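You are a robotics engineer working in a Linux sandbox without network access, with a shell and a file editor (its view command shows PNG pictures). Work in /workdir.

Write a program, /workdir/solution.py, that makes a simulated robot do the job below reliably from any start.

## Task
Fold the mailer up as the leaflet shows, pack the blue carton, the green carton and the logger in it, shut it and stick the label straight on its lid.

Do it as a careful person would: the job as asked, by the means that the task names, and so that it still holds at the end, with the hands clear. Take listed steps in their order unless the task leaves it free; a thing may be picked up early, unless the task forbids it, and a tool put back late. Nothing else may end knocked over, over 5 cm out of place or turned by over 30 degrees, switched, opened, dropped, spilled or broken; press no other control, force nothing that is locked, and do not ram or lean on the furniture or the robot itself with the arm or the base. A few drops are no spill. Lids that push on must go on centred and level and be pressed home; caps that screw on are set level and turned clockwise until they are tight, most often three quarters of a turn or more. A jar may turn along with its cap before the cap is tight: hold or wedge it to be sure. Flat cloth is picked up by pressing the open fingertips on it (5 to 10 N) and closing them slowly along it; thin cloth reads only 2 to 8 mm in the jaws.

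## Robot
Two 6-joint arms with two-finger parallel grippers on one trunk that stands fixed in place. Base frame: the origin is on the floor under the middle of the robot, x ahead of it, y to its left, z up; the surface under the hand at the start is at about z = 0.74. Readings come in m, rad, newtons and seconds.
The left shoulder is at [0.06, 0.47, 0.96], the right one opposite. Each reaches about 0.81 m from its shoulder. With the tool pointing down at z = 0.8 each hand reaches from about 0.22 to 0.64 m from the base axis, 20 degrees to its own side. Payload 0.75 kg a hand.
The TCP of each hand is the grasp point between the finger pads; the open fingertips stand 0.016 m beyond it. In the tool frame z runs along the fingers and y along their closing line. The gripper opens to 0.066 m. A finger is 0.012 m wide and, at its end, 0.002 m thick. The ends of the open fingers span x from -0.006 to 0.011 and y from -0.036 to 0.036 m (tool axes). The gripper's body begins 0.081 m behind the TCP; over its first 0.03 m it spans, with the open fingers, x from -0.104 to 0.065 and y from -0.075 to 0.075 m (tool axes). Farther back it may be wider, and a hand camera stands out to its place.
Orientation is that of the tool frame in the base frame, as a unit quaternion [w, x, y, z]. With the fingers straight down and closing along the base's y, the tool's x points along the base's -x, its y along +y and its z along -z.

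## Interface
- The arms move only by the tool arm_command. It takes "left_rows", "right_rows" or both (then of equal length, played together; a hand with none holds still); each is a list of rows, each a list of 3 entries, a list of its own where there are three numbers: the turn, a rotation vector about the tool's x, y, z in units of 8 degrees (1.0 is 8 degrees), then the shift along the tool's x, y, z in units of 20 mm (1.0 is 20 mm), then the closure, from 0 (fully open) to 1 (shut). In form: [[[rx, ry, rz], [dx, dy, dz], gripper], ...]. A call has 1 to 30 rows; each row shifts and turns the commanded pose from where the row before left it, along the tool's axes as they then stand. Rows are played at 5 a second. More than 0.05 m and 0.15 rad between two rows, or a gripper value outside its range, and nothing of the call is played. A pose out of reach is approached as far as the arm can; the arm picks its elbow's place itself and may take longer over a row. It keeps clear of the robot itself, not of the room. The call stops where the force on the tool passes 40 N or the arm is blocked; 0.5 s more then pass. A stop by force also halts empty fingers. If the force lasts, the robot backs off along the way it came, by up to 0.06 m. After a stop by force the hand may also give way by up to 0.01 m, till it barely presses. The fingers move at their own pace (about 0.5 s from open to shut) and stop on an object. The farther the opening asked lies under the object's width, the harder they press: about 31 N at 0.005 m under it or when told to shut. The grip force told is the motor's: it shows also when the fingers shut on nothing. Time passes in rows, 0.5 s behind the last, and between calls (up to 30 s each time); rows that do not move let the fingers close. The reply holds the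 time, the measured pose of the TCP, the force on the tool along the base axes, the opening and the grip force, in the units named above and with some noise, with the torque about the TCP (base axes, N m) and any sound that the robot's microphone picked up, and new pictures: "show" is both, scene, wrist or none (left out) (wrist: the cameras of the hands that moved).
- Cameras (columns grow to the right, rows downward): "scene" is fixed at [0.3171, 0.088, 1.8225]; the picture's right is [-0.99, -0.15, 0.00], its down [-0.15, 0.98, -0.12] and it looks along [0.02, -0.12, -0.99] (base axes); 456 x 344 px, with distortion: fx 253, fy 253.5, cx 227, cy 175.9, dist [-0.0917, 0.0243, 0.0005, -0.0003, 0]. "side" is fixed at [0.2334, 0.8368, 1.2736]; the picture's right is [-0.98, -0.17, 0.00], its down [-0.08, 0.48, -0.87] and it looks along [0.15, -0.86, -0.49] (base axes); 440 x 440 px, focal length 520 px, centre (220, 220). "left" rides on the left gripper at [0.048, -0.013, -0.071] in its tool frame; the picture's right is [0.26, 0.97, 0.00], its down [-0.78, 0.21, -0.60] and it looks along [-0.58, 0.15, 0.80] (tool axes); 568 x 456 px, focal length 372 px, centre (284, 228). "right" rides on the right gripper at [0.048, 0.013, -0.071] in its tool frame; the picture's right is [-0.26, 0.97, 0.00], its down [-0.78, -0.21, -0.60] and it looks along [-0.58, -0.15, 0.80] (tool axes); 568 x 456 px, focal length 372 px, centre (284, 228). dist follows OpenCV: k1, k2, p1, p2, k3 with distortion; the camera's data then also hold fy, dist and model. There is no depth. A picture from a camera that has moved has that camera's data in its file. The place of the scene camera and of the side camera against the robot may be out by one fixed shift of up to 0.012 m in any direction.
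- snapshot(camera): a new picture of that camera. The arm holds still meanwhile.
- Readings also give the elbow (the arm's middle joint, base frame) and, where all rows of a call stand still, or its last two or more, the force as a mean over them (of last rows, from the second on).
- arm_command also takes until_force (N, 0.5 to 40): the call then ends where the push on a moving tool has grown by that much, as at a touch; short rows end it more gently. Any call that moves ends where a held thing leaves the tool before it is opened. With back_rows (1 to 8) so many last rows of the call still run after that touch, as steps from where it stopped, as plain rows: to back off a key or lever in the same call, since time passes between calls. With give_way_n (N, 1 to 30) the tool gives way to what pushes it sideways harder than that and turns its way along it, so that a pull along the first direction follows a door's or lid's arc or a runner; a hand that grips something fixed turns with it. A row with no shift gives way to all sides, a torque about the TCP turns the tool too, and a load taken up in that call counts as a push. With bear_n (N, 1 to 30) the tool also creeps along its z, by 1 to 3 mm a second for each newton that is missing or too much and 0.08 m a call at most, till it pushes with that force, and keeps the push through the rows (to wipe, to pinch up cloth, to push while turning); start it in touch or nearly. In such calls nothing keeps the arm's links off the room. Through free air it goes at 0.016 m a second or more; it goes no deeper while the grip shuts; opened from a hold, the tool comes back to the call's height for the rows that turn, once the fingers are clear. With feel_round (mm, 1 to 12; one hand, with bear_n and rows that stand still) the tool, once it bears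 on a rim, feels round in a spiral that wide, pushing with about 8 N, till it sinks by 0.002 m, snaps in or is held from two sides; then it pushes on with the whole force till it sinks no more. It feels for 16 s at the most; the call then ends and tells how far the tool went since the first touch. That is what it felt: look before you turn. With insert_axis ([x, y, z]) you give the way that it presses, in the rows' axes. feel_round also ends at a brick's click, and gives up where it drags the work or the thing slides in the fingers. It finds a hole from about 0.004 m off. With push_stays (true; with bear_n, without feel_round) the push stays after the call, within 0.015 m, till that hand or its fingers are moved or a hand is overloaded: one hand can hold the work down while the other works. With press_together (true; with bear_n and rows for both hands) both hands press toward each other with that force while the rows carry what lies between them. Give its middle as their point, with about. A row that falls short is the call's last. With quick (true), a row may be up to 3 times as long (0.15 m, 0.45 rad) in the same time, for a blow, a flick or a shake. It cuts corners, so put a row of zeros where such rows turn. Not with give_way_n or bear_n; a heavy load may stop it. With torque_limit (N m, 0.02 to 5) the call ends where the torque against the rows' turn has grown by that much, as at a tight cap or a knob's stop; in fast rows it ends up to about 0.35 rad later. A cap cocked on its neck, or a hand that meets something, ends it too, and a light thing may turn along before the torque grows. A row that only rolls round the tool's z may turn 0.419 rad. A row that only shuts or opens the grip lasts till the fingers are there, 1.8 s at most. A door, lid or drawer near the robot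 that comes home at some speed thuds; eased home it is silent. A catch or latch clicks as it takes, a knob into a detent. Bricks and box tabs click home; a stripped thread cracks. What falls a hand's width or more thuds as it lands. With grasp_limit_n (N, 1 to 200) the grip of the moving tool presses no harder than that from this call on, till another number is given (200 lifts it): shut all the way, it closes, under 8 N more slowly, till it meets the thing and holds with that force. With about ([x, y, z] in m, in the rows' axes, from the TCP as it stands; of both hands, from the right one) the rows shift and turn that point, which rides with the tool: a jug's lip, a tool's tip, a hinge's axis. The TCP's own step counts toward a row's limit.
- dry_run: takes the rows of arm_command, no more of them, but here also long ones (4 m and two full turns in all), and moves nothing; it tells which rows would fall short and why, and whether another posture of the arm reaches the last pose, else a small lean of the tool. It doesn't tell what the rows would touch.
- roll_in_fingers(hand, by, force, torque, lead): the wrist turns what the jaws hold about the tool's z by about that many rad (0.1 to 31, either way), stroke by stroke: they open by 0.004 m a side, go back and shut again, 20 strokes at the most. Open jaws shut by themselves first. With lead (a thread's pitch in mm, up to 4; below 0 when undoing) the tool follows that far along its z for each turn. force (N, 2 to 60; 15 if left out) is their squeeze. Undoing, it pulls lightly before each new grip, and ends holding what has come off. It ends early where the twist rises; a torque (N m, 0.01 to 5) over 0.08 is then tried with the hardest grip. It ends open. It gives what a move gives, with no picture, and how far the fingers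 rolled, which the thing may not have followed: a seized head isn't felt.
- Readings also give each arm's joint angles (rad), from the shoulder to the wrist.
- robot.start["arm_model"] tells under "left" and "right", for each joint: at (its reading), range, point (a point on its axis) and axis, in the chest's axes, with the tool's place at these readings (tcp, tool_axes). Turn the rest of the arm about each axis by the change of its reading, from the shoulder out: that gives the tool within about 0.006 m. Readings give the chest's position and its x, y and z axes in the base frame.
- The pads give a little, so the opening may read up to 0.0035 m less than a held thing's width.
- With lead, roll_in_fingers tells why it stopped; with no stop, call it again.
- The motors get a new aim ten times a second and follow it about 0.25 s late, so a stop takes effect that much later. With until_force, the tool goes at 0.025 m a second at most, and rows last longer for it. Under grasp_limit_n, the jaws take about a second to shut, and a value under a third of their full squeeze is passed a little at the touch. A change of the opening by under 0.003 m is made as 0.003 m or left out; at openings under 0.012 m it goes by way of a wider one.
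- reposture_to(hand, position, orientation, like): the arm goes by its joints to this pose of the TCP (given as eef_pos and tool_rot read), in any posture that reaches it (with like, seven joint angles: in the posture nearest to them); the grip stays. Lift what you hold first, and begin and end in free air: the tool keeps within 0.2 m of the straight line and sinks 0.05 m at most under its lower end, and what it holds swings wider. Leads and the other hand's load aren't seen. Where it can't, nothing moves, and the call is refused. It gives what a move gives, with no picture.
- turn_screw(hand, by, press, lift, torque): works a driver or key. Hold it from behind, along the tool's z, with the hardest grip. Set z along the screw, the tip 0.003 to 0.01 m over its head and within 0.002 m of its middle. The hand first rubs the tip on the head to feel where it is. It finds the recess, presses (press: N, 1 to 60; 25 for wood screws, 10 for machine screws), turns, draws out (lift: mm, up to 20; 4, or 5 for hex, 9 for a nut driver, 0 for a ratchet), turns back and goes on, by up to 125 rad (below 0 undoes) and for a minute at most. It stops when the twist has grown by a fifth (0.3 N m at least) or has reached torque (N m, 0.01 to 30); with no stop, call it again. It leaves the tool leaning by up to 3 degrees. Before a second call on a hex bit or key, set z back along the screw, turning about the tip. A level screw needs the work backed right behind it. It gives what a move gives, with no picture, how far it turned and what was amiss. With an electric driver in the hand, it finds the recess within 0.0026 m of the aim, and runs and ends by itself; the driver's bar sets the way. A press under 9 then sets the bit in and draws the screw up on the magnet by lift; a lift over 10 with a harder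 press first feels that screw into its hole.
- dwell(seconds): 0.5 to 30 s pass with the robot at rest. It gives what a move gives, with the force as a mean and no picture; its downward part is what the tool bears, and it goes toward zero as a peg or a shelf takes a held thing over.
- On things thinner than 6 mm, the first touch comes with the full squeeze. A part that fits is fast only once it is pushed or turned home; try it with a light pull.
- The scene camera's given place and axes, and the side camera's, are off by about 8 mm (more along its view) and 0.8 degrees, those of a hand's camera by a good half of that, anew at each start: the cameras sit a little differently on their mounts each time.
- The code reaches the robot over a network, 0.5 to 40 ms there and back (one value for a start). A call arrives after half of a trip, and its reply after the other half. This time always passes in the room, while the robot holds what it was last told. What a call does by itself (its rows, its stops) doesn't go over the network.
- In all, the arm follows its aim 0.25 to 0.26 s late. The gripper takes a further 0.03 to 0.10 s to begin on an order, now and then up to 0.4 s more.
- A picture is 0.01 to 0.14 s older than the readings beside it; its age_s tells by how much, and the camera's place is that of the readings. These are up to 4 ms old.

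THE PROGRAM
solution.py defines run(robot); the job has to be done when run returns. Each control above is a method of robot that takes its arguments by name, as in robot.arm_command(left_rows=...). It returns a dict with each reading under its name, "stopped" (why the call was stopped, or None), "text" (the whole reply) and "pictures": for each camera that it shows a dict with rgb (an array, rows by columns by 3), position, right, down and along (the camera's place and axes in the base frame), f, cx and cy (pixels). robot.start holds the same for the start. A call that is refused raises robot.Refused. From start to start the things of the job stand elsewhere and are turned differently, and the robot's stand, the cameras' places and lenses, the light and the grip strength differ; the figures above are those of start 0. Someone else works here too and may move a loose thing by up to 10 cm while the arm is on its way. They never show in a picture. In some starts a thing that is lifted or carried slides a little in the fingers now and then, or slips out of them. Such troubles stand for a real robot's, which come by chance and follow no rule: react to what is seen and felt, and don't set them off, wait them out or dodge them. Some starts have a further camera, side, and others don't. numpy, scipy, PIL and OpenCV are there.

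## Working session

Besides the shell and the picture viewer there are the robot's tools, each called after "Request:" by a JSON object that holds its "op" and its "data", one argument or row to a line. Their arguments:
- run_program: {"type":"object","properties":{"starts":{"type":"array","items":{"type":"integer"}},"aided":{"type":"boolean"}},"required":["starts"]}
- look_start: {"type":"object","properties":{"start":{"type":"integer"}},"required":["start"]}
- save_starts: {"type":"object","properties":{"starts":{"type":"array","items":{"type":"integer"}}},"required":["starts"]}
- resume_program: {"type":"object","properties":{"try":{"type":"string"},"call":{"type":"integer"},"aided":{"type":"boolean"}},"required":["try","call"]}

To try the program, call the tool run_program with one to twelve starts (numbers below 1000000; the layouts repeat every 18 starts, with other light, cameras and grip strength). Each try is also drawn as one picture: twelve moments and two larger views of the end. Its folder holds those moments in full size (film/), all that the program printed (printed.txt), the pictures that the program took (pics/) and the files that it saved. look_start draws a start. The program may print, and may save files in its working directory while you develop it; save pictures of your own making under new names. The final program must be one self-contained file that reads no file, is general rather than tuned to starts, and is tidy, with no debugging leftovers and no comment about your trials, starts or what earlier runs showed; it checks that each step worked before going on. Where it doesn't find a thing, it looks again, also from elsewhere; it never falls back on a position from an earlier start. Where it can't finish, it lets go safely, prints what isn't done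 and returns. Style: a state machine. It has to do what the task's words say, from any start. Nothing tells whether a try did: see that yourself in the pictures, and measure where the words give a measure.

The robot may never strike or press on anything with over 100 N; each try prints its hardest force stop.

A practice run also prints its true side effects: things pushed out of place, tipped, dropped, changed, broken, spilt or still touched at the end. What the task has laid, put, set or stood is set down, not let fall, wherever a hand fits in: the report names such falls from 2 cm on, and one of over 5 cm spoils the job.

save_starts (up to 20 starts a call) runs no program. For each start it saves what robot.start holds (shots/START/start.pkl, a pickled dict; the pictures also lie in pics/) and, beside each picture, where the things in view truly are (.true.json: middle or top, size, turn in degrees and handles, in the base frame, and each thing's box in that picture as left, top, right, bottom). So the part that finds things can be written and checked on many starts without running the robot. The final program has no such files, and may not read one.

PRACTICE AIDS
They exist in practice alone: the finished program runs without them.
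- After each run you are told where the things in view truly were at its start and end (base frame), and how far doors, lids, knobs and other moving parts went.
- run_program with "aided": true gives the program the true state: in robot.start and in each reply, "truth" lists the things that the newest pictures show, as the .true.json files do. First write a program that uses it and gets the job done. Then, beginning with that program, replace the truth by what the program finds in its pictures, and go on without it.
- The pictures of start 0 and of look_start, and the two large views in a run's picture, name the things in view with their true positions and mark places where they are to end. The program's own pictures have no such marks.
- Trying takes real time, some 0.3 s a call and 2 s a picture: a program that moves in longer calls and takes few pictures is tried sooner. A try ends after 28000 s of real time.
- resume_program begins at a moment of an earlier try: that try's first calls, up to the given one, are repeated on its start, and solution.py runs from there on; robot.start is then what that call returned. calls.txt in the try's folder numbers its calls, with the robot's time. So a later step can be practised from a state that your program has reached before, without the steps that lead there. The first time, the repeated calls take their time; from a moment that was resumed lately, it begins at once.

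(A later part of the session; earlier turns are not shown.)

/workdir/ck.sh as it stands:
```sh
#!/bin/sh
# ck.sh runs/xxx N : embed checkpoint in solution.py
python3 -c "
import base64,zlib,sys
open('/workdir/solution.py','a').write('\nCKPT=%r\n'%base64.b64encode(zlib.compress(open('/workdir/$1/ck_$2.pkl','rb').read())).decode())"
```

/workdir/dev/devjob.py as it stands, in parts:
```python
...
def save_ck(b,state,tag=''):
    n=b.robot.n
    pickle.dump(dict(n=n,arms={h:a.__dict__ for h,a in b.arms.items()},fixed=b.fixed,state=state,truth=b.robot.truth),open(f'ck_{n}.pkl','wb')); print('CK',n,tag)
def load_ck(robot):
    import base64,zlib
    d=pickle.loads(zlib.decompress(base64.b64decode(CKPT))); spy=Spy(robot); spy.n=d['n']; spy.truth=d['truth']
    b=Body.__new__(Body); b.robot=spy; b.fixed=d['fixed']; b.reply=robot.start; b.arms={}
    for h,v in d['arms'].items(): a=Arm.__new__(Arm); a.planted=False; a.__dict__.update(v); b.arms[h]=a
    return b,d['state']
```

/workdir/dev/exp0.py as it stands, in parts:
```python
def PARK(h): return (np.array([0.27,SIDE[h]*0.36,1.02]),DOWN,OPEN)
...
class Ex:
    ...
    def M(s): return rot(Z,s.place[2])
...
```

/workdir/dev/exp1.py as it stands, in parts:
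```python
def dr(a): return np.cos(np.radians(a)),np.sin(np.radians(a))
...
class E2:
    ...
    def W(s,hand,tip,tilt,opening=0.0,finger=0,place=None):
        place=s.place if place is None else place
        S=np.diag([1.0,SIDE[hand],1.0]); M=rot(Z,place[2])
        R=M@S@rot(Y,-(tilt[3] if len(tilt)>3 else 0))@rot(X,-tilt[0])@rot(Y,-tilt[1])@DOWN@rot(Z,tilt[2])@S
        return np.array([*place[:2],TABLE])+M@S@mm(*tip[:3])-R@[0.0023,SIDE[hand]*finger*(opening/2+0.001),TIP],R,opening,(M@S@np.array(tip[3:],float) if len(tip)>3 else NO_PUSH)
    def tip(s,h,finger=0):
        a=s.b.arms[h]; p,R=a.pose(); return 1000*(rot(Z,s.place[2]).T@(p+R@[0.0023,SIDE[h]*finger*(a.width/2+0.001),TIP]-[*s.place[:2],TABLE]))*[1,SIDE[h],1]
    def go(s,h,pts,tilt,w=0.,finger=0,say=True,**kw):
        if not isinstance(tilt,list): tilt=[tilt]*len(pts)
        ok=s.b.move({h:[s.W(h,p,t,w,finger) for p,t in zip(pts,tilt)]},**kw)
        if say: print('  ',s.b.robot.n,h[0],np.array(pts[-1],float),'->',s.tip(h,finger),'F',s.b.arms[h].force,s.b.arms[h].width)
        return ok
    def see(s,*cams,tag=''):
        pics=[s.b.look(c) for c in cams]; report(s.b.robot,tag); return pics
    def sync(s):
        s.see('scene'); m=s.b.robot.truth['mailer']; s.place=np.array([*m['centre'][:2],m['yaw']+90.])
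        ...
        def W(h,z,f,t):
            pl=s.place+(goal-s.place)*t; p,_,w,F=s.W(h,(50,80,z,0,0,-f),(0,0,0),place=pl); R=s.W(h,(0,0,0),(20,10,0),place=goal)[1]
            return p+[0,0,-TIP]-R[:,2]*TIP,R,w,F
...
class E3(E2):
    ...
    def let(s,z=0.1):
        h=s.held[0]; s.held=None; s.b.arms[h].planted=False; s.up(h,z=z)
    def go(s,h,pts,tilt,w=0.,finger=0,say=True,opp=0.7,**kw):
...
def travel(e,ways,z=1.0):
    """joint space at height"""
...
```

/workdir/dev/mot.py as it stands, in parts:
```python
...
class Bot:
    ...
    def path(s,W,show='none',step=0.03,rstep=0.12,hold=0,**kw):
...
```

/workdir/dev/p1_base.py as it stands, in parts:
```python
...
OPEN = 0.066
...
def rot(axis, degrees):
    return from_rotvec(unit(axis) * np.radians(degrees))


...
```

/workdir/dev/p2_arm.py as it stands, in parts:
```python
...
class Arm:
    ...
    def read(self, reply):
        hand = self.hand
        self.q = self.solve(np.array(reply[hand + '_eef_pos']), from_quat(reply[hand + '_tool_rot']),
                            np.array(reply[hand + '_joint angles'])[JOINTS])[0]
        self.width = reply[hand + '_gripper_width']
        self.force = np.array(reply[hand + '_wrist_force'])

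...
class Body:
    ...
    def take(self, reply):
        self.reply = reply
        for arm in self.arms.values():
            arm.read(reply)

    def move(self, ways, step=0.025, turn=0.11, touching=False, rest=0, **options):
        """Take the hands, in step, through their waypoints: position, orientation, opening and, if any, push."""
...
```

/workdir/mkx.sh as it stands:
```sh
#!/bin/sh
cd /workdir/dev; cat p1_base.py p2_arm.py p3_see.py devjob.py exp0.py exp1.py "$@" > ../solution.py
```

Request:
{"op": "resume_program", "data": {
  "try": "028_start17",
  "call": 80,
  "aided": true
}}

```text
start 17: the program ran to its end; ended at 167 s after 48 calls; force stops 0; side effects: none; picture: runs/030_start17/film.png
truly, at the start (base frame, m): mailer middle [0.34, 0.048, 0.741], turned -90.0 degrees; blue carton middle [0.439, 0.474, 0.763], turned -26.0 degrees; mailer inside top [0.344, 0.048, 0.743], turned -90.0 degrees; green carton middle [0.406, 0.407, 0.758], turned -26.0 degrees; logger middle [0.374, 0.342, 0.757], turned -26.0 degrees; label middle [0.359, -0.316, 0.815], turned -83.0 degrees; mailer front wall middle [0.258, 0.048, 0.741], turned to -0.0 degrees (shut 90.0, open 0.0); mailer right front ear middle [0.26, -0.068, 0.741], turned to -0.0 degrees (shut 90.0, open 0.0); mailer right outer wall middle [0.34, -0.075, 0.741], turned to -0.0 degrees (shut 90.0, open 0.0); mailer right wall top middle [0.34, -0.106, 0.741], turned to 0.0 degrees (shut 90.0, open 0.0); mailer back wall middle [0.421, 0.049, 0.741], turned to -0.0 degrees (shut 90.0, open 0.0); mailer right inner wall middle [0.34, -0.136, 0.741], turned to 0.0 degrees (shut 90.0, open 0.0); mailer right back ear middle [0.42, -0.067, 0.741], turned to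 0.0 degrees (shut 90.0, open 0.0); mailer left front ear middle [0.259, 0.164, 0.741], turned to -0.0 degrees (shut 90.0, open 0.0); mailer left outer wall middle [0.339, 0.172, 0.741], turned to -0.0 degrees (shut 90.0, open 0.0); mailer left wall top middle [0.339, 0.203, 0.741], turned to 0.0 degrees (shut 90.0, open 0.0)
truly, at the end (base frame, m): mailer middle [0.366, 0.016, 0.742], turned -94.0 degrees; blue carton middle [0.439, 0.474, 0.763], turned -26.0 degrees; mailer inside top [0.37, 0.016, 0.743], turned -94.0 degrees; green carton middle [0.406, 0.407, 0.758], turned -26.0 degrees; logger middle [0.374, 0.342, 0.757], turned -26.0 degrees; label middle [0.359, -0.316, 0.815], turned -83.0 degrees; mailer right lid wing middle [0.413, -0.091, 0.847], turned to 0.3 degrees (shut 90.0, open 0.0); mailer left lid wing middle [0.421, 0.117, 0.846], turned to 16.8 degrees (shut 90.0, open 0.0); mailer left inner wall middle [0.378, 0.201, 0.741], turned to 0.6 degrees (shut 90.0, open 0.0); mailer left wall top middle [0.376, 0.17, 0.742], turned to -0.6 degrees (shut 90.0, open 0.0); mailer left outer wall middle [0.374, 0.14, 0.742], turned to 0.1 degrees (shut 90.0, open 0.0); mailer left back ear middle [0.433, 0.128, 0.767], turned to -1.1 degrees (shut 90.0, open 0.0); mailer left front ear middle [0.293, 0.138, 0.742], turned to 1.3 degrees (shut 90.0, open 0.0); mailer right back ear middle [0.418, -0.103, 0.767], turned to -1.1 degrees (shut 90.0, open 0.0); mailer tuck flap middle [0.404, 0.014, 0.921], turned to 0.3 degrees (shut 90.0, open 0.0); mailer lid middle [0.42, 0.013, 0.847], turned to 24.3 degrees (shut 90.0, open 0.0)
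truly, parts that move: mailer front wall turns from 90 (shut) to 0 (open) degrees: -0 at the start, -0 to 0.2 on the way, 0.2 at the end; mailer right front ear turns from 90 (shut) to 0 (open) degrees: -0 at the start, -0 to -0 on the way, 0 at the end; mailer right outer wall turns from 90 (shut) to 0 (open) degrees: -0 at the start, -0 to 0.1 on the way, 0 at the end; mailer right wall top turns from 90 (shut) to 0 (open) degrees: 0 at the start, 0 to 0 on the way, -0 at the end; mailer back wall turns from 90 (shut) to 0 (open) degrees: -0 at the start, -0 to 41.2 on the way, 41.2 at the end; mailer right inner wall turns from 90 (shut) to 0 (open) degrees: 0 at the start, 0 to 0 on the way, -0 at the end; mailer right back ear turns from 90 (shut) to 0 (open) degrees: 0 at the start, -1.1 to 0.1 on the way, -1.1 at the end; mailer left front ear turns from 90 (shut) to 0 (open) degrees: -0 at the start, -0 to 2.1 on the way, 1.3 at the end
, 11.2]))]
[87]  Lwing=17 | [0.359, 0.013, 0.741] 0.0 tilt 0
[(array([-10.1,  75.9,   1.4]), array([-14. ,   4.6,  21.2])), (array([10.2, 90.2,  3.2]), array([ -0.1, -11. ,  19.5]))]
[92]   | [0.363, 0.018, 0.741] -4.0 tilt 0
[(array([-0.8, 83.2,  1.9]), array([-3.4, -2.3, 17.6])), (array([ 1. , 86.4,  3.5]), array([8.6, 6.3, 9.3]))]
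[97]   | [0.363, 0.018, 0.742] -4.0 tilt 0
   100 l [-10. 190.   1.   0.   0. -16.] -> [ -9.1 190.2   3.4] F [ 2.7  0.7 29.3] w65.8
[101]  Lwing=17 | [0.364, 0.017, 0.742] -4.0 tilt 0
CK 101 
   102 r [228.9  55.   44. ] -> [230.1  57.   42.4] F [-12.1  -6.7   4.7] w0.0 | H [-10.  191.4   3.3] [ 1.5 -0.3 29.6]
[103]  back=25 Lfear=1 Louter=1 | [0.365, 0.017, 0.744] -4.0 tilt 1
   104 r [189.3  55.  115. ] -> [191.7  56.8 114.5] F [12.3  5.2 -6.3] w0.0 | H [-10.1 191.4   3.3] [ 2.9  0.5 30. ]
[106]  back=41 Lfear=1 Linner=2 Louter=2 Ltop=2 lid=3 | [0.365, 0.017, 0.754] -4.0 tilt 6
   107 r [113.1  55.  163.7] -> [119.9  58.7 165.1] F [11.3  5.5 -3.3] w0.0 | H [-10.  191.3   3.3] [ 2.9 -0.1 28.9]
[109]  Lfear=1 Linner=2 Lwing=17 Louter=2 Ltop=2 lid=8 | [0.365, 0.017, 0.756] -4.0 tilt 6
   110 r [ 24.8  55.  167.2] -> [ 32.6  58.3 170.8] F [ 9.   3.3 -1.7] w0.0 | H [-10.  191.3   3.3] [ 0.7 -0.3 29.8]
[112]  Lbear=-2 Lfear=2 Linner=1 Lwing=17 Louter=3 Ltop=2 lid=8 | [0.365, 0.017, 0.753] -4.0 tilt 6
   113 r [-48.8  55.  124. ] -> [-47.2  55.2 126.3] F [-3.7 -6.5  1.2] w0.0 | H [-10.1 191.3   3.3] [ 1.9  0.4 29.3]
[115]  Lbear=-1 Lfear=1 Linner=1 Lwing=17 Ltop=-1 lid=7 | [0.365, 0.017, 0.742] -4.0 tilt 0
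   116 r [-75.9  55.   76.4] -> [-75.2  54.1  79.4] F [-4.8 -6.8  3.7] w0.0 | H [-10.  191.3   3.3] [ 1.4 -0.2 29.2]
[118]  Lbear=-3 Lfear=1 Linner=1 Lwing=17 Ltop=-1 lid=21 | [0.365, 0.017, 0.742] -4.0 tilt 0
   119 r [-85.1  55.   38.7] -> [-83.9  53.6  41.5] F [-5.1 -6.8  4.3] w0.0 | H [-10.1 191.3   3.3] [ 1.7  1.3 29.7]
[121]  Lbear=-6 Linner=1 Lwing=17 Ltop=-1 lid=41 | [0.365, 0.017, 0.742] -4.0 tilt 0
   122 r [-85.6  55.   16.1] -> [-83.2  53.5  19.5] F [-4.3 -6.3  5.2] w0.0 | H [-10.1 191.3   3.3] [ 1.   0.  29.3]
[124]  Lbear=-8 Linner=1 Lwing=17 Ltop=-1 lid=53 | [0.365, 0.017, 0.742] -4.0 tilt 0
   125 r [127.3 130.  158.5] -> [129.4 129.8 158.5] F [ 9.5  5.  -4.1] w0.0 | H [-10.1 191.3   3.3] [ 0.9  0.2 29.4]
[127]  Lbear=-1 Lfear=1 Linner=1 Lwing=17 Ltop=-1 lid=24 Rbear=-1 | [0.366, 0.016, 0.742] -4.0 tilt 0
[128]  Lbear=-1 Lfear=1 Linner=1 Lwing=17 Ltop=-1 lid=24 Rbear=-1 | [0.366, 0.016, 0.742] -4.0 tilt 0
CK 128
```

```bash
cd /workdir && ls runs/030_start17/pics | grep side.png | tr '\n' ' '; cat > dev/crop.py <<'E'
import sys,glob,os
from PIL import Image,ImageDraw
# crop.py cols zoom x0 y0 x1 y1 files
a=sys.argv[1:]; cols=int(a[0]); z=float(a[1]); box=tuple(map(int,a[2:6])); fs=[f for f in a[6:] if f.endswith('.png')]
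ims=[]
for f in fs:
    im=Image.open(f).convert('RGB').crop(box); im=im.resize((int(im.width*z),int(im.height*z)),Image.LANCZOS); ImageDraw.Draw(im).text((3,3),os.path.basename(f)[:-4],fill=(255,255,0)); ims.append(im)
w,h=ims[0].size; W=Image.new('RGB',(w*cols,h*((len(ims)+cols-1)//cols)))
for k,im in enumerate(ims): W.paste(im,((k%cols)*w,(k//cols)*h))
W.save('/workdir/v/a.png')
E
python3 dev/crop.py 3 2.2 180 110 380 300 $(ls runs/030_start17/pics/*side.png | tail -6)
```

```text
130_side.png 132_side.png 135_side.png 138_side.png 141_side.png 144_side.png 147_side.png 150_side.png 154_side.png 
```

View /workdir/v/a.png

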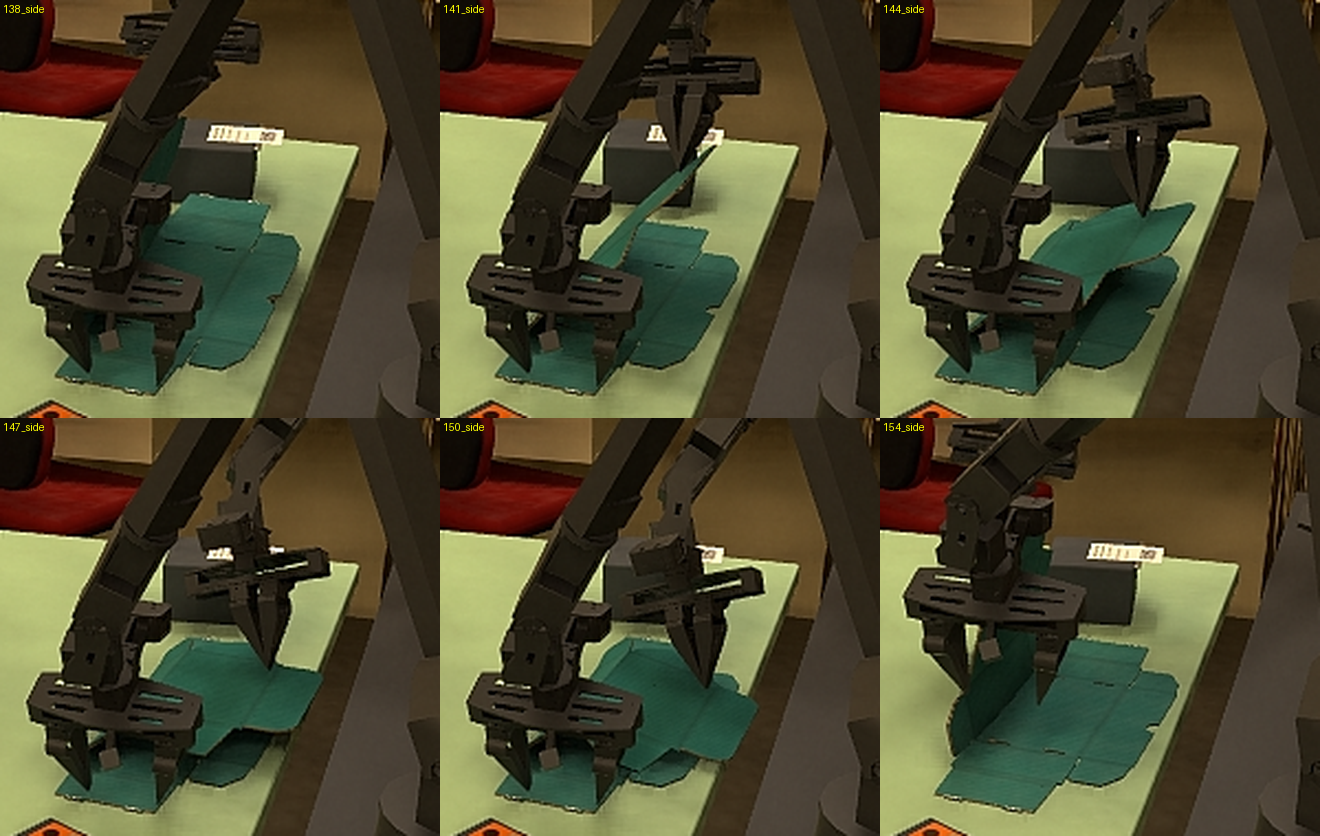

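```bash
cd /workdir
cat > dev/e17.py <<'E'
def back(b):
    T=b.robot.truth; m=T['mailer']; M=rot(Z,m['yaw']+90); out=[]
    for n in ('mailer tuck flap','mailer lid'):
        if n in T:
            p=1000*M.T@(np.array(T[n]['centre'])-m['centre']); out.append(np.degrees(np.arctan2(p[2],p[0]-54)))
    return np.array(out)
def run(robot):
    b,place=load_ck(robot); e=E3(b,place); h='right'
    e.held=('left',e.W('left',(-10,190,1,0,0,-16),(20,0,90),OPEN))
    def arc(a,v=55):
        r,L,sw=(np.interp(a,(15,60,90,120,150,175),t) for t in ((180,174,170,165,150,140),(62,58,55,45,30,25),(10,4,0,-5,-15,-20)))
        c,s=dr(a); return (54+r*c,v,1.4+r*s),(L,0,90,sw)
    def sweep(L,**k): P=[arc(*a) if isinstance(a,tuple) else arc(a) for a in L]; e.go(h,[p for p,t in P],[t for p,t in P],touching=True,step=0.02,**k)
    a0=14
    sweep([(a0,130),(a0,55)])
    sweep([*range(25,121,12)]+[*range(110,39,-12)]); e.see('side','scene','left'); print(back(b))
    sweep([*range(50,121,12)]); b.take(b.robot.dwell(seconds=20)); e.see('scene','left'); print(back(b))
    sweep([*range(110,39,-12)]); e.see('side','scene','left'); print(back(b))
    sweep([*range(50,141,12),143]); e.see('side','scene','left'); print(back(b))
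    sweep([*range(130,59,-12),(60,130)]); e.let(); e.see('side','scene','left','right'); print(back(b)); e.sync(); save_ck(b,e.place)
E
./mkx.sh e17.py && ./ck.sh runs/030_start17 101
```

```text
(no output)
```

Request:
{"op": "resume_program", "data": {
  "try": "030_start17",
  "call": 101,
  "aided": true
}}

```text
start 17: the program ran to its end; ended at 190 s after 24 calls; force stops 0; side effects: none; picture: runs/031_start17/film.png
truly, at the start (base frame, m): mailer middle [0.34, 0.048, 0.741], turned -90.0 degrees; blue carton middle [0.439, 0.474, 0.763], turned -26.0 degrees; mailer inside top [0.344, 0.048, 0.743], turned -90.0 degrees; green carton middle [0.406, 0.407, 0.758], turned -26.0 degrees; logger middle [0.374, 0.342, 0.757], turned -26.0 degrees; label middle [0.359, -0.316, 0.815], turned -83.0 degrees; mailer front wall middle [0.258, 0.048, 0.741], turned to -0.0 degrees (shut 90.0, open 0.0); mailer right front ear middle [0.26, -0.068, 0.741], turned to -0.0 degrees (shut 90.0, open 0.0); mailer right outer wall middle [0.34, -0.075, 0.741], turned to -0.0 degrees (shut 90.0, open 0.0); mailer right wall top middle [0.34, -0.106, 0.741], turned to 0.0 degrees (shut 90.0, open 0.0); mailer back wall middle [0.421, 0.049, 0.741], turned to -0.0 degrees (shut 90.0, open 0.0); mailer right inner wall middle [0.34, -0.136, 0.741], turned to 0.0 degrees (shut 90.0, open 0.0); mailer right back ear middle [0.42, -0.067, 0.741], turned to 0.0 degrees (shut 90.0, open 0.0); mailer left front ear middle [0.259, 0.164, 0.741], turned to -0.0 degrees (shut 90.0, open 0.0); mailer left outer wall middle [0.339, 0.172, 0.741], turned to -0.0 degrees (shut 90.0, open 0.0); mailer left wall top middle [0.339, 0.203, 0.741], turned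 to 0.0 degrees (shut 90.0, open 0.0)
truly, at the end (base frame, m): mailer middle [0.366, 0.016, 0.741], turned -94.0 degrees; blue carton middle [0.439, 0.474, 0.763], turned -26.0 degrees; mailer inside top [0.37, 0.016, 0.743], turned -94.0 degrees; green carton middle [0.406, 0.407, 0.758], turned -26.0 degrees; logger middle [0.374, 0.342, 0.757], turned -26.0 degrees; label middle [0.359, -0.316, 0.815], turned -83.0 degrees; mailer right lid wing middle [0.452, -0.094, 0.842], turned to 0.3 degrees (shut 90.0, open 0.0); mailer left inner wall middle [0.378, 0.2, 0.741], turned to 0.5 degrees (shut 90.0, open 0.0); mailer left wall top middle [0.376, 0.17, 0.742], turned to -0.6 degrees (shut 90.0, open 0.0); mailer left outer wall middle [0.374, 0.139, 0.742], turned to 0.1 degrees (shut 90.0, open 0.0); mailer left lid wing middle [0.461, 0.114, 0.844], turned to 16.8 degrees (shut 90.0, open 0.0); mailer tuck flap middle [0.487, 0.008, 0.912], turned to 0.3 degrees (shut 90.0, open 0.0); mailer left back ear middle [0.438, 0.128, 0.765], turned to -1.3 degrees (shut 90.0, open 0.0); mailer left front ear middle [0.293, 0.137, 0.742], turned to 1.4 degrees (shut 90.0, open 0.0); mailer right back ear middle [0.422, -0.104, 0.765], turned to -1.3 degrees (shut 90.0, open 0.0); mailer lid middle [0.459, 0.01, 0.841], turned to 1.2 degrees (shut 90.0, open 0.0)
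truly, parts that move: mailer front wall turns from 90 (shut) to 0 (open) degrees: -0 at the start, -0 to 0.2 on the way, 0.2 at the end; mailer right front ear turns from 90 (shut) to 0 (open) degrees: -0 at the start, -0 to -0 on the way, 0 at the end; mailer right outer wall turns from 90 (shut) to 0 (open) degrees: -0 at the start, -0 to 0.1 on the way, 0 at the end; mailer right wall top turns from 90 (shut) to 0 (open) degrees: 0 at the start, 0 to 0 on the way, -0 at the end; mailer back wall turns from 90 (shut) to 0 (open) degrees: -0 at the start, -0 to 67.7 on the way, 67.7 at the end; mailer right inner wall turns from 90 (shut) to 0 (open) degrees: 0 at the start, 0 to 0 on the way, -0 at the end; mailer right back ear turns from 90 (shut) to 0 (open) degrees: 0 at the start, -1.3 to 0.1 on the way, -1.3 at the end; mailer left front ear turns from 90 (shut) to 0 (open) degrees: -0 at the start, -0 to 2.1 on the way, 1.4 at the end
   102 r [228.7  55.   44.9] -> [230.1  56.7  43.1] F [-12.2  -6.6   4.3] w0.0 | H [-10.  191.5   3.3] [ 3.1  0.1 29.6]
   103 r [166.7  55.  135.7] -> [170.4  59.2 135.7] F [-9.8 -7.1  2.4] w0.0 | H [-10.1 191.4   3.3] [ 1.9 -0.3 29.1]
[106]  back=25 Lbear=1 Lfear=2 Linner=1 Lwing=17 Louter=3 Ltop=1 lid=2 | [0.365, 0.017, 0.75] -4.0 tilt 4
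[54.2 53.8]
   107 r [ -3.  55. 158.] -> [  3.4  57.4 160.6] F [ 8.2  4.4 -2.8] w0.0 | H [-10.1 191.5   3.3] [ 1.4 -0.5 29.4]
[110]  Lbear=-2 Lfear=2 Linner=1 Lwing=17 Louter=2 Ltop=1 lid=6 | [0.365, 0.017, 0.752] -4.0 tilt 5
[113.5 112.1]
   111 r [166.7  55.  135.7] -> [167.3  56.6 134.7] F [-9.1 -5.5  2.7] w0.0 | H [-10.2 191.4   3.3] [ 0.9  1.2 29.5]
[114]  back=61 Lbear=-1 Lfear=1 Linner=1 Lwing=17 Ltop=-1 lid=1 | [0.365, 0.017, 0.742] -4.0 tilt 0
[62.  61.4]
   115 r [-68.6  55.   93.8] -> [-67.9  54.5  98. ] F [-5. -6.  3.] w0.0 | H [-10.2 191.5   3.3] [ 0.2  0.8 29. ]
[118]  Lbear=-2 Lfear=1 Linner=1 Lwing=17 Ltop=-1 lid=12 | [0.365, 0.017, 0.742] -4.0 tilt 0
[144.9 142.3]
   119 r [141.  130.  152.1] -> [142.2 131.3 153. ] F [10.3  4.3 -4.7] w0.0 | H [-10.2 191.5   3.3] [ 0.   0.6 28.7]
[124]  back=68 Lbear=-1 Lfear=1 Lwing=17 Ltop=-1 lid=1 Rbear=-1 | [0.366, 0.016, 0.741] -4.0 tilt 0
[68.5 68.6]
[125]  Lbear=-1 Lfear=1 Lwing=17 Ltop=-1 lid=1 Rbear=-1 | [0.366, 0.016, 0.741] -4.0 tilt 0
CK 125
```

```bash
cd /workdir && python3 - <<'E'
s=open('dev/e17.py').read()
i=s.index("    sweep([*range(25,121,12)]")
s=s[:i]+'''    sweep([*range(25,61,12)])
    for T in (0,5,10,30,60):
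        sweep([*range(62,141,12),141])
        for k in range(0,T,30): b.take(b.robot.dwell(seconds=min(30,T)))
        sweep([*range(130,54,-12)]); e.see('scene','left'); print(T,back(b))
    b.take(b.robot.dwell(seconds=30)); e.see('scene','left'); print(back(b))
    sweep([(60,130)]); e.let(); e.see('side','scene','left','right'); print(back(b)); e.sync(); save_ck(b,e.place)
'''
open('dev/e17.py','w').write(s)
E
./mkx.sh e17.py && ./ck.sh runs/030_start17 101
```

```text
(no output)
```

Request:
{"op": "resume_program", "data": {
  "try": "030_start17",
  "call": 101,
  "aided": true
}}

```text
start 17: the program ran to its end; ended at 325 s after 37 calls; force stops 0; side effects: none; picture: runs/032_start17/film.png
truly, at the start (base frame, m): mailer middle [0.34, 0.048, 0.741], turned -90.0 degrees; blue carton middle [0.439, 0.474, 0.763], turned -26.0 degrees; mailer inside top [0.344, 0.048, 0.743], turned -90.0 degrees; green carton middle [0.406, 0.407, 0.758], turned -26.0 degrees; logger middle [0.374, 0.342, 0.757], turned -26.0 degrees; label middle [0.359, -0.316, 0.815], turned -83.0 degrees; mailer front wall middle [0.258, 0.048, 0.741], turned to -0.0 degrees (shut 90.0, open 0.0); mailer right front ear middle [0.26, -0.068, 0.741], turned to -0.0 degrees (shut 90.0, open 0.0); mailer right outer wall middle [0.34, -0.075, 0.741], turned to -0.0 degrees (shut 90.0, open 0.0); mailer right wall top middle [0.34, -0.106, 0.741], turned to 0.0 degrees (shut 90.0, open 0.0); mailer back wall middle [0.421, 0.049, 0.741], turned to -0.0 degrees (shut 90.0, open 0.0); mailer right inner wall middle [0.34, -0.136, 0.741], turned to 0.0 degrees (shut 90.0, open 0.0); mailer right back ear middle [0.42, -0.067, 0.741], turned to 0.0 degrees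 (shut 90.0, open 0.0); mailer left front ear middle [0.259, 0.164, 0.741], turned to -0.0 degrees (shut 90.0, open 0.0); mailer left outer wall middle [0.339, 0.172, 0.741], turned to -0.0 degrees (shut 90.0, open 0.0); mailer left wall top middle [0.339, 0.203, 0.741], turned to 0.0 degrees (shut 90.0, open 0.0)
truly, at the end (base frame, m): mailer middle [0.366, 0.017, 0.742], turned -94.0 degrees; blue carton middle [0.439, 0.474, 0.763], turned -26.0 degrees; mailer inside top [0.37, 0.016, 0.743], turned -94.0 degrees; green carton middle [0.406, 0.407, 0.758], turned -26.0 degrees; logger middle [0.374, 0.342, 0.757], turned -26.0 degrees; label middle [0.359, -0.316, 0.815], turned -83.0 degrees; mailer right lid wing middle [0.432, -0.092, 0.848], turned to 0.3 degrees (shut 90.0, open 0.0); mailer left inner wall middle [0.378, 0.201, 0.741], turned to 0.5 degrees (shut 90.0, open 0.0); mailer left lid wing middle [0.44, 0.116, 0.849], turned to 16.6 degrees (shut 90.0, open 0.0); mailer left wall top middle [0.376, 0.171, 0.742], turned to -0.5 degrees (shut 90.0, open 0.0); mailer left outer wall middle [0.374, 0.14, 0.742], turned to 0.1 degrees (shut 90.0, open 0.0); mailer left back ear middle [0.433, 0.129, 0.767], turned to -1.1 degrees (shut 90.0, open 0.0); mailer tuck flap middle [0.451, 0.011, 0.923], turned to 0.2 degrees (shut 90.0, open 0.0); mailer left front ear middle [0.294, 0.138, 0.742], turned to 1.0 degrees (shut 90.0, open 0.0); mailer right back ear middle [0.418, -0.103, 0.767], turned to -1.1 degrees (shut 90.0, open 0.0); mailer lid middle [0.439, 0.012, 0.847], turned to 1.3 degrees (shut 90.0, open 0.0)
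truly, parts that move: mailer front wall turns from 90 (shut) to 0 (open) degrees: -0 at the start, -0 to -0 on the way, -0 at the end; mailer right front ear turns from 90 (shut) to 0 (open) degrees: -0 at the start, -0 to -0 on the way, 0 at the end; mailer right outer wall turns from 90 (shut) to 0 (open) degrees: -0 at the start, -0 to -0 on the way, -0 at the end; mailer right wall top turns from 90 (shut) to 0 (open) degrees: 0 at the start, 0 to 0 on the way, 0 at the end; mailer back wall turns from 90 (shut) to 0 (open) degrees: -0 at the start, -0 to 47.9 on the way, 47.9 at the end; mailer right inner wall turns from 90 (shut) to 0 (open) degrees: 0 at the start, 0 to 0 on the way, 0 at the end; mailer right back ear turns from 90 (shut) to 0 (open) degrees: 0 at the start, -1.3 to 0.1 on the way, -1.1 at the end; mailer left front ear turns from 90 (shut) to 0 (open) degrees: -0 at the start, -0 to 1.5 on the way, 1 at the end
   102 r [228.7  55.   44.9] -> [230.1  56.7  43.1] F [-12.2  -6.6   4.3] w0.0 | H [-10.  191.5   3.3] [ 3.1  0.1 29.6]
   103 r [169.1  55.  133.8] -> [172.   57.1 133.5] F [12.3  5.5 -5. ] w0.0 | H [-10.  191.5   3.3] [ 2.5  0.3 30.1]
   104 r [-66.1  55.   98.6] -> [-65.4  53.5 101.9] F [-5.7 -6.4  3.6] w0.0 | H [-10.1 191.4   3.3] [ 2.1 -0.9 29.5]
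   105 r [146.3  55.  149.2] -> [147.   56.4 147.6] F [-8.4 -5.6  1.9] w0.0 | H [-10.1 191.4   3.3] [ 1.2 -0.2 28.6]
[107]  back=48 Lbear=-1 Lfear=1 Linner=1 Lwing=17 Ltop=-1 lid=1 Rbear=-1 | [0.365, 0.017, 0.742] -4.0 tilt 0
0 [68.5 68.1]
   108 r [-66.1  55.   98.6] -> [-67.9  53.9 102.7] F [-5.3 -5.9  2.5] w0.0 | H [-10.1 191.5   3.3] [ 1.  -0.7 29.5]
   110 r [146.3  55.  149.2] -> [146.5  56.7 147.9] F [-9.  -5.5  1.3] w0.0 | H [-10.2 191.5   3.3] [ 1.2 -0.1 28.7]
[112]  Lbear=-1 Lfear=1 Linner=1 Lwing=17 Ltop=-1 lid=1 Rbear=-1 | [0.366, 0.017, 0.742] -4.0 tilt 0
5 [78.9 78.6]
   113 r [-66.1  55.   98.6] -> [-66.7  54.3 102.8] F [-6.3 -6.3  2.2] w0.0 | H [-10.1 191.5   3.3] [ 0.5  0.  29.4]
   115 r [146.3  55.  149.2] -> [147.2  57.1 147.2] F [-8.5 -4.6  1.7] w0.0 | H [-10.2 191.5   3.3] [-0.5 -0.5 28.9]
[117]  Lbear=-1 Lfear=1 Linner=1 Lwing=17 Ltop=-1 lid=1 Rbear=-1 | [0.366, 0.017, 0.742] -4.0 tilt 0
10 [80.5 80.2]
   118 r [-66.1  55.   98.6] -> [-66.4  54.4 101.7] F [-5.  -6.8  2.3] w0.0 | H [-10.2 191.5   3.3] [-0.1  0.  28.9]
   120 r [146.3  55.  149.2] -> [147.4  57.1 148.9] F [-9.7 -4.8  0.8] w0.0 | H [-10.2 191.5   3.3] [-1.3  1.1 28.2]
[122]  Lbear=-1 Lfear=1 Linner=1 Lwing=17 Ltop=-1 lid=1 Rbear=-1 | [0.366, 0.017, 0.742] -3.0 tilt 0
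30 [80.5 80.3]
   123 r [-66.1  55.   98.6] -> [-65.1  55.2 102.3] F [-5.2 -4.9  2.5] w0.0 | H [-10.2 191.5   3.3] [ 0.1  0.3 29. ]
   126 r [146.3  55.  149.2] -> [147.4  58.  147.9] F [-8.7 -5.6  2.1] w0.0 | H [-10.2 191.5   3.3] [-0.3  0.5 29.8]
[128]  Lbear=-1 Lfear=1 Linner=1 Lwing=17 Ltop=-1 lid=1 Rbear=-1 | [0.366, 0.017, 0.742] -3.0 tilt 0
60 [80.9 80.3]
[131]  Lbear=-1 Lfear=1 Linner=1 Lwing=17 Ltop=-1 lid=1 Rbear=-1 | [0.366, 0.017, 0.742] -3.0 tilt 0
[80.5 80.3]
   132 r [141.  130.  152.1] -> [142.3 130.9 153.1] F [ 9.7  4.7 -4.6] w0.0 | H [-10.2 191.5   3.3] [-0.4  1.7 29.9]
[137]  Lbear=-1 Lfear=1 Lwing=17 lid=1 Rbear=-1 | [0.366, 0.017, 0.742] -4.0 tilt 0
[80.2 79.7]
[138]  Lbear=-1 Lfear=1 Lwing=17 lid=1 Rbear=-1 | [0.366, 0.017, 0.742] -4.0 tilt 0
CK 138
```

```bash
cd /workdir
cat > dev/e18.py <<'E'
def run(robot):
    b,place=load_ck(robot); e=E3(b,place); e.sync(); h='left'; a=b.arms[h]
    e.travel({'left':e.W('left',(-78,75,150),(0,0,90),OPEN),'right':PARK('right')})
    u,v=-108.8+64,75; down=18
    def W(L,z,F,w,cmd):
        p,R,_,P=e.W(h,(u,v,z,0,0,-F),(0,L,90),w,1); return p,R,cmd,P
    def moment(): return np.array(b.reply[h+'_moment'])@np.cross(rot(Z,e.place[2])@[-1,0,0],Z)
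    def say(t): print('  ',b.robot.n,t,'in',e.tip(h,1),'out',e.tip(h,-1),'F',a.force,'M%.2f'%moment(),'w%.1f'%(a.width*1000),b.reply[h+'_gripper_force'])
    L=2.7
    b.move({h:[W(L,70,0,OPEN,OPEN),W(L,12,0,OPEN,OPEN)]})
    b.move({h:[W(L,2,0,OPEN,OPEN),W(L,2,down,OPEN,OPEN)]},step=0.003,touching=True); say('down'); a.planted=True
    for k in range(5):
        if moment()<0.1: break
        L-=0.3; b.move({h:[W(L,2,down,OPEN,OPEN)]},touching=True); say(L)
    wo=OPEN; expect=(63,59,50,45)
    for k in range(4):
        ww=expect[k]/1000
        b.move({h:[W(L,2,down,ww,ww-0.009)]},touching=True,rest=3,grasp_limit_n=10); say('shut'); e.see(h)
        w=a.width; a.planted=False
        if w<ww-0.007: break
        b.move({h:[W(L-t,2,down,w-0.007*(1-dr(t)[0]),w-0.012) for t in (1,2,4,7,20,42)]},touching=True,turn=0.05,rest=15); say('top'); e.see(h)
        w=a.width
        b.move({h:[W(L-42,2,down,w,w-0.012),W(L-20,2,down,w,w-0.012) ,W(L-10,2,down,OPEN,OPEN),W(L-2,2,down,OPEN,OPEN)]},touching=True,turn=0.08); say('back'); e.see(h)
        L=0.5
    b.move({h:[W(0,2,down,w,w) for w in (0.04,0.03,0.02,0.011)]},touching=True,rest=3); say('closed'); e.see(h)
    for t in (20,35,45):
        b.move({h:[W(-t,2,down,0.011,0.011)]},touching=True,turn=0.06); say(t); e.see(h)
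    b.take(b.robot.dwell(seconds=6)); e.see('side')
    b.move({h:[W(-20,2,down,0.011,0.011),W(0,2,down/2,0.025,0.025),W(0,2,0,0.025,0.025),W(0,90,0,0.025,0.025)]},touching=True); e.see(h,'side'); e.sync(); save_ck(b,e.place)
E
./mkx.sh e18.py && ./ck.sh runs/018_start17 30
```

```text
(no output)
```

Request:
{"op": "resume_program", "data": {
  "try": "018_start17",
  "call": 30,
  "aided": true
}}

```text
start 17: the program ran to its end; ended at 89 s after 29 calls; force stops 3, the hardest at 41 N; side effects: none; picture: runs/033_start17/film.png
truly, at the start (base frame, m): mailer middle [0.34, 0.048, 0.741], turned -90.0 degrees; blue carton middle [0.439, 0.474, 0.763], turned -26.0 degrees; mailer inside top [0.344, 0.048, 0.743], turned -90.0 degrees; green carton middle [0.406, 0.407, 0.758], turned -26.0 degrees; logger middle [0.374, 0.342, 0.757], turned -26.0 degrees; label middle [0.359, -0.316, 0.815], turned -83.0 degrees; mailer front wall middle [0.258, 0.048, 0.741], turned to -0.0 degrees (shut 90.0, open 0.0); mailer right front ear middle [0.26, -0.068, 0.741], turned to -0.0 degrees (shut 90.0, open 0.0); mailer right outer wall middle [0.34, -0.075, 0.741], turned to -0.0 degrees (shut 90.0, open 0.0); mailer right wall top middle [0.34, -0.106, 0.741], turned to 0.0 degrees (shut 90.0, open 0.0); mailer back wall middle [0.421, 0.049, 0.741], turned to -0.0 degrees (shut 90.0, open 0.0); mailer right inner wall middle [0.34, -0.136, 0.741], turned to 0.0 degrees (shut 90.0, open 0.0); mailer right back ear middle [0.42, -0.067, 0.741], turned to 0.0 degrees (shut 90.0, open 0.0); mailer left front ear middle [0.259, 0.164, 0.741], turned to -0.0 degrees (shut 90.0, open 0.0); mailer left outer wall middle [0.339, 0.172,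 0.741], turned to -0.0 degrees (shut 90.0, open 0.0); mailer left wall top middle [0.339, 0.203, 0.741], turned to 0.0 degrees (shut 90.0, open 0.0)
truly, at the end (base frame, m): mailer middle [0.393, 0.021, 0.742], turned -92.0 degrees; blue carton middle [0.439, 0.474, 0.763], turned -26.0 degrees; mailer inside top [0.397, 0.021, 0.743], turned -92.0 degrees; green carton middle [0.406, 0.407, 0.758], turned -26.0 degrees; logger middle [0.374, 0.342, 0.757], turned -26.0 degrees; label middle [0.359, -0.316, 0.815], turned -83.0 degrees; mailer left front ear middle [0.319, 0.139, 0.753], turned to 0.0 degrees (shut 90.0, open 0.0); mailer front wall middle [0.315, 0.024, 0.754], turned to 27.1 degrees (shut 90.0, open 0.0); mailer left outer wall middle [0.396, 0.145, 0.742], turned to 0.0 degrees (shut 90.0, open 0.0); mailer left wall top middle [0.397, 0.176, 0.742], turned to -0.0 degrees (shut 90.0, open 0.0); mailer left inner wall middle [0.398, 0.206, 0.742], turned to -0.0 degrees (shut 90.0, open 0.0); mailer left back ear middle [0.476, 0.135, 0.742], turned to 0.1 degrees (shut 90.0, open 0.0); mailer back wall middle [0.475, 0.019, 0.742], turned to -0.0 degrees (shut 90.0, open 0.0); mailer right front ear middle [0.313, -0.092, 0.753], turned to 0.0 degrees (shut 90.0, open 0.0); mailer right outer wall middle [0.39, -0.102, 0.742], turned to 0.2 degrees (shut 90.0, open 0.0); mailer right wall top middle [0.389, -0.133, 0.742], turned to -0.0 degrees (shut 90.0, open 0.0)
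truly, parts that move: mailer front wall turns from 90 (shut) to 0 (open) degrees: -0 at the start, -0 to 59.6 on the way, 27.1 at the end; mailer right front ear turns from 90 (shut) to 0 (open) degrees: -0 at the start, -0 to -0 on the way, 0 at the end; mailer right outer wall turns from 90 (shut) to 0 (open) degrees: -0 at the start, -0 to 0.5 on the way, 0.2 at the end; mailer right wall top turns from 90 (shut) to 0 (open) degrees: 0 at the start, 0 to 0 on the way, -0 at the end; mailer back wall turns from 90 (shut) to 0 (open) degrees: -0 at the start, -0.2 to -0 on the way, -0 at the end; mailer right inner wall turns from 90 (shut) to 0 (open) degrees: 0 at the start, 0 to 0 on the way, -0 at the end; mailer right back ear turns from 90 (shut) to 0 (open) degrees: 0 at the start, 0 to 0 on the way, 0 at the end; mailer left front ear turns from 90 (shut) to 0 (open) degrees: -0 at the start, -0 to -0 on the way, 0 at the end
[31]   | [0.369, 0.025, 0.742] -1.0 tilt 0
   34 down in [-45.1  76.2   0.7] out [-112.7   75.9   -2.5] F [ 4.4 -5.7 23.6] M0.31 w65.7 0.0
   35 2.4000000000000004 in [-45.1  76.2   0.7] out [-112.7   75.9   -2.5] F [ 4.8 -5.7 23.8] M0.32 w65.7 0.1
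   36 2.1000000000000005 in [-45.1  76.1   0.5] out [-113.    76.2   -2.4] F [-0.5  0.5 24.1] M-1.02 w66.0 0.0
   37 shut in [-45.4  76.6   0.4] out [-109.3   77.1   -2.2] F [ 2.2 -2.9 23.5] M-0.61 w61.9 9.4
[38]   | [0.368, 0.025, 0.741] -1.0 tilt 0
   40 top in [-46.   75.    1.1] out [-92.4  74.8  39.1] F [-9.  10.7 26.4] M-0.52 w58.0 8.4
[41]  front=47 | [0.369, 0.025, 0.741] 0.0 tilt 0
   > 42 stopped in row 6 (left hand): the held thing left the tool; the commanded pose is now the measured one
   42 back in [-51.5  74.8   1.4] out [-96.   75.   17.5] F [-1.9  1.5  0.8] M-0.24 w45.3 0.1
[43]  front=20 | [0.371, 0.025, 0.742] 0.0 tilt 0
   44 shut in [-49.5  75.3   0.3] out [-102.9   76.1    0. ] F [ 6.3 -8.9  9.8] M-0.18 w51.4 1.4
[45]  front=16 | [0.374, 0.025, 0.742] 0.0 tilt 0
   46 closed in [-42.9  70.7   0.2] out [-95.2  71.1   1.1] F [-12.9   9.1  30.4] M-0.76 w50.3 7.8
[47]  front=18 | [0.38, 0.021, 0.742] 0.0 tilt 0
   > 48 stopped in row 6 (left hand): the force on the tool passed its limit at 40 N (the readings are from after the stop); the commanded pose is now the measured one
   48 20 in [-40.5  68.6   1. ] out [-91.   69.   12.9] F [ 4.6 -4.8  3.7] M0.00 w49.9 7.3
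[49]  front=31 | [0.383, 0.019, 0.742] 0.0 tilt 0
   > 50 stopped in row 7 (left hand): the force on the tool passed its limit at 40 N (the readings are from after the stop); the commanded pose is now the measured one
   50 35 in [-38.9  66.9   1.4] out [-83.3  66.9  26.2] F [ 7.  -6.1  3. ] M-0.09 w48.9 10.4
[51]  front=47 | [0.386, 0.018, 0.741] 1.0 tilt 0
   > 52 stopped in row 5 (left hand): the force on the tool passed its limit at 41 N (the readings are from after the stop); the commanded pose is now the measured one
   52 45 in [-38.7  66.1   2.5] out [-76.1  66.3  34.9] F [ 9.  -5.6  3. ] M0.02 w47.5 8.8
[53]  front=60 | [0.387, 0.017, 0.741] 1.0 tilt 0
[55]  front=59 | [0.387, 0.017, 0.741] 1.0 tilt 0
[58]  front=27 | [0.393, 0.021, 0.742] -2.0 tilt 0
[59]  front=27 | [0.393, 0.021, 0.742] -2.0 tilt 0
CK 59
```

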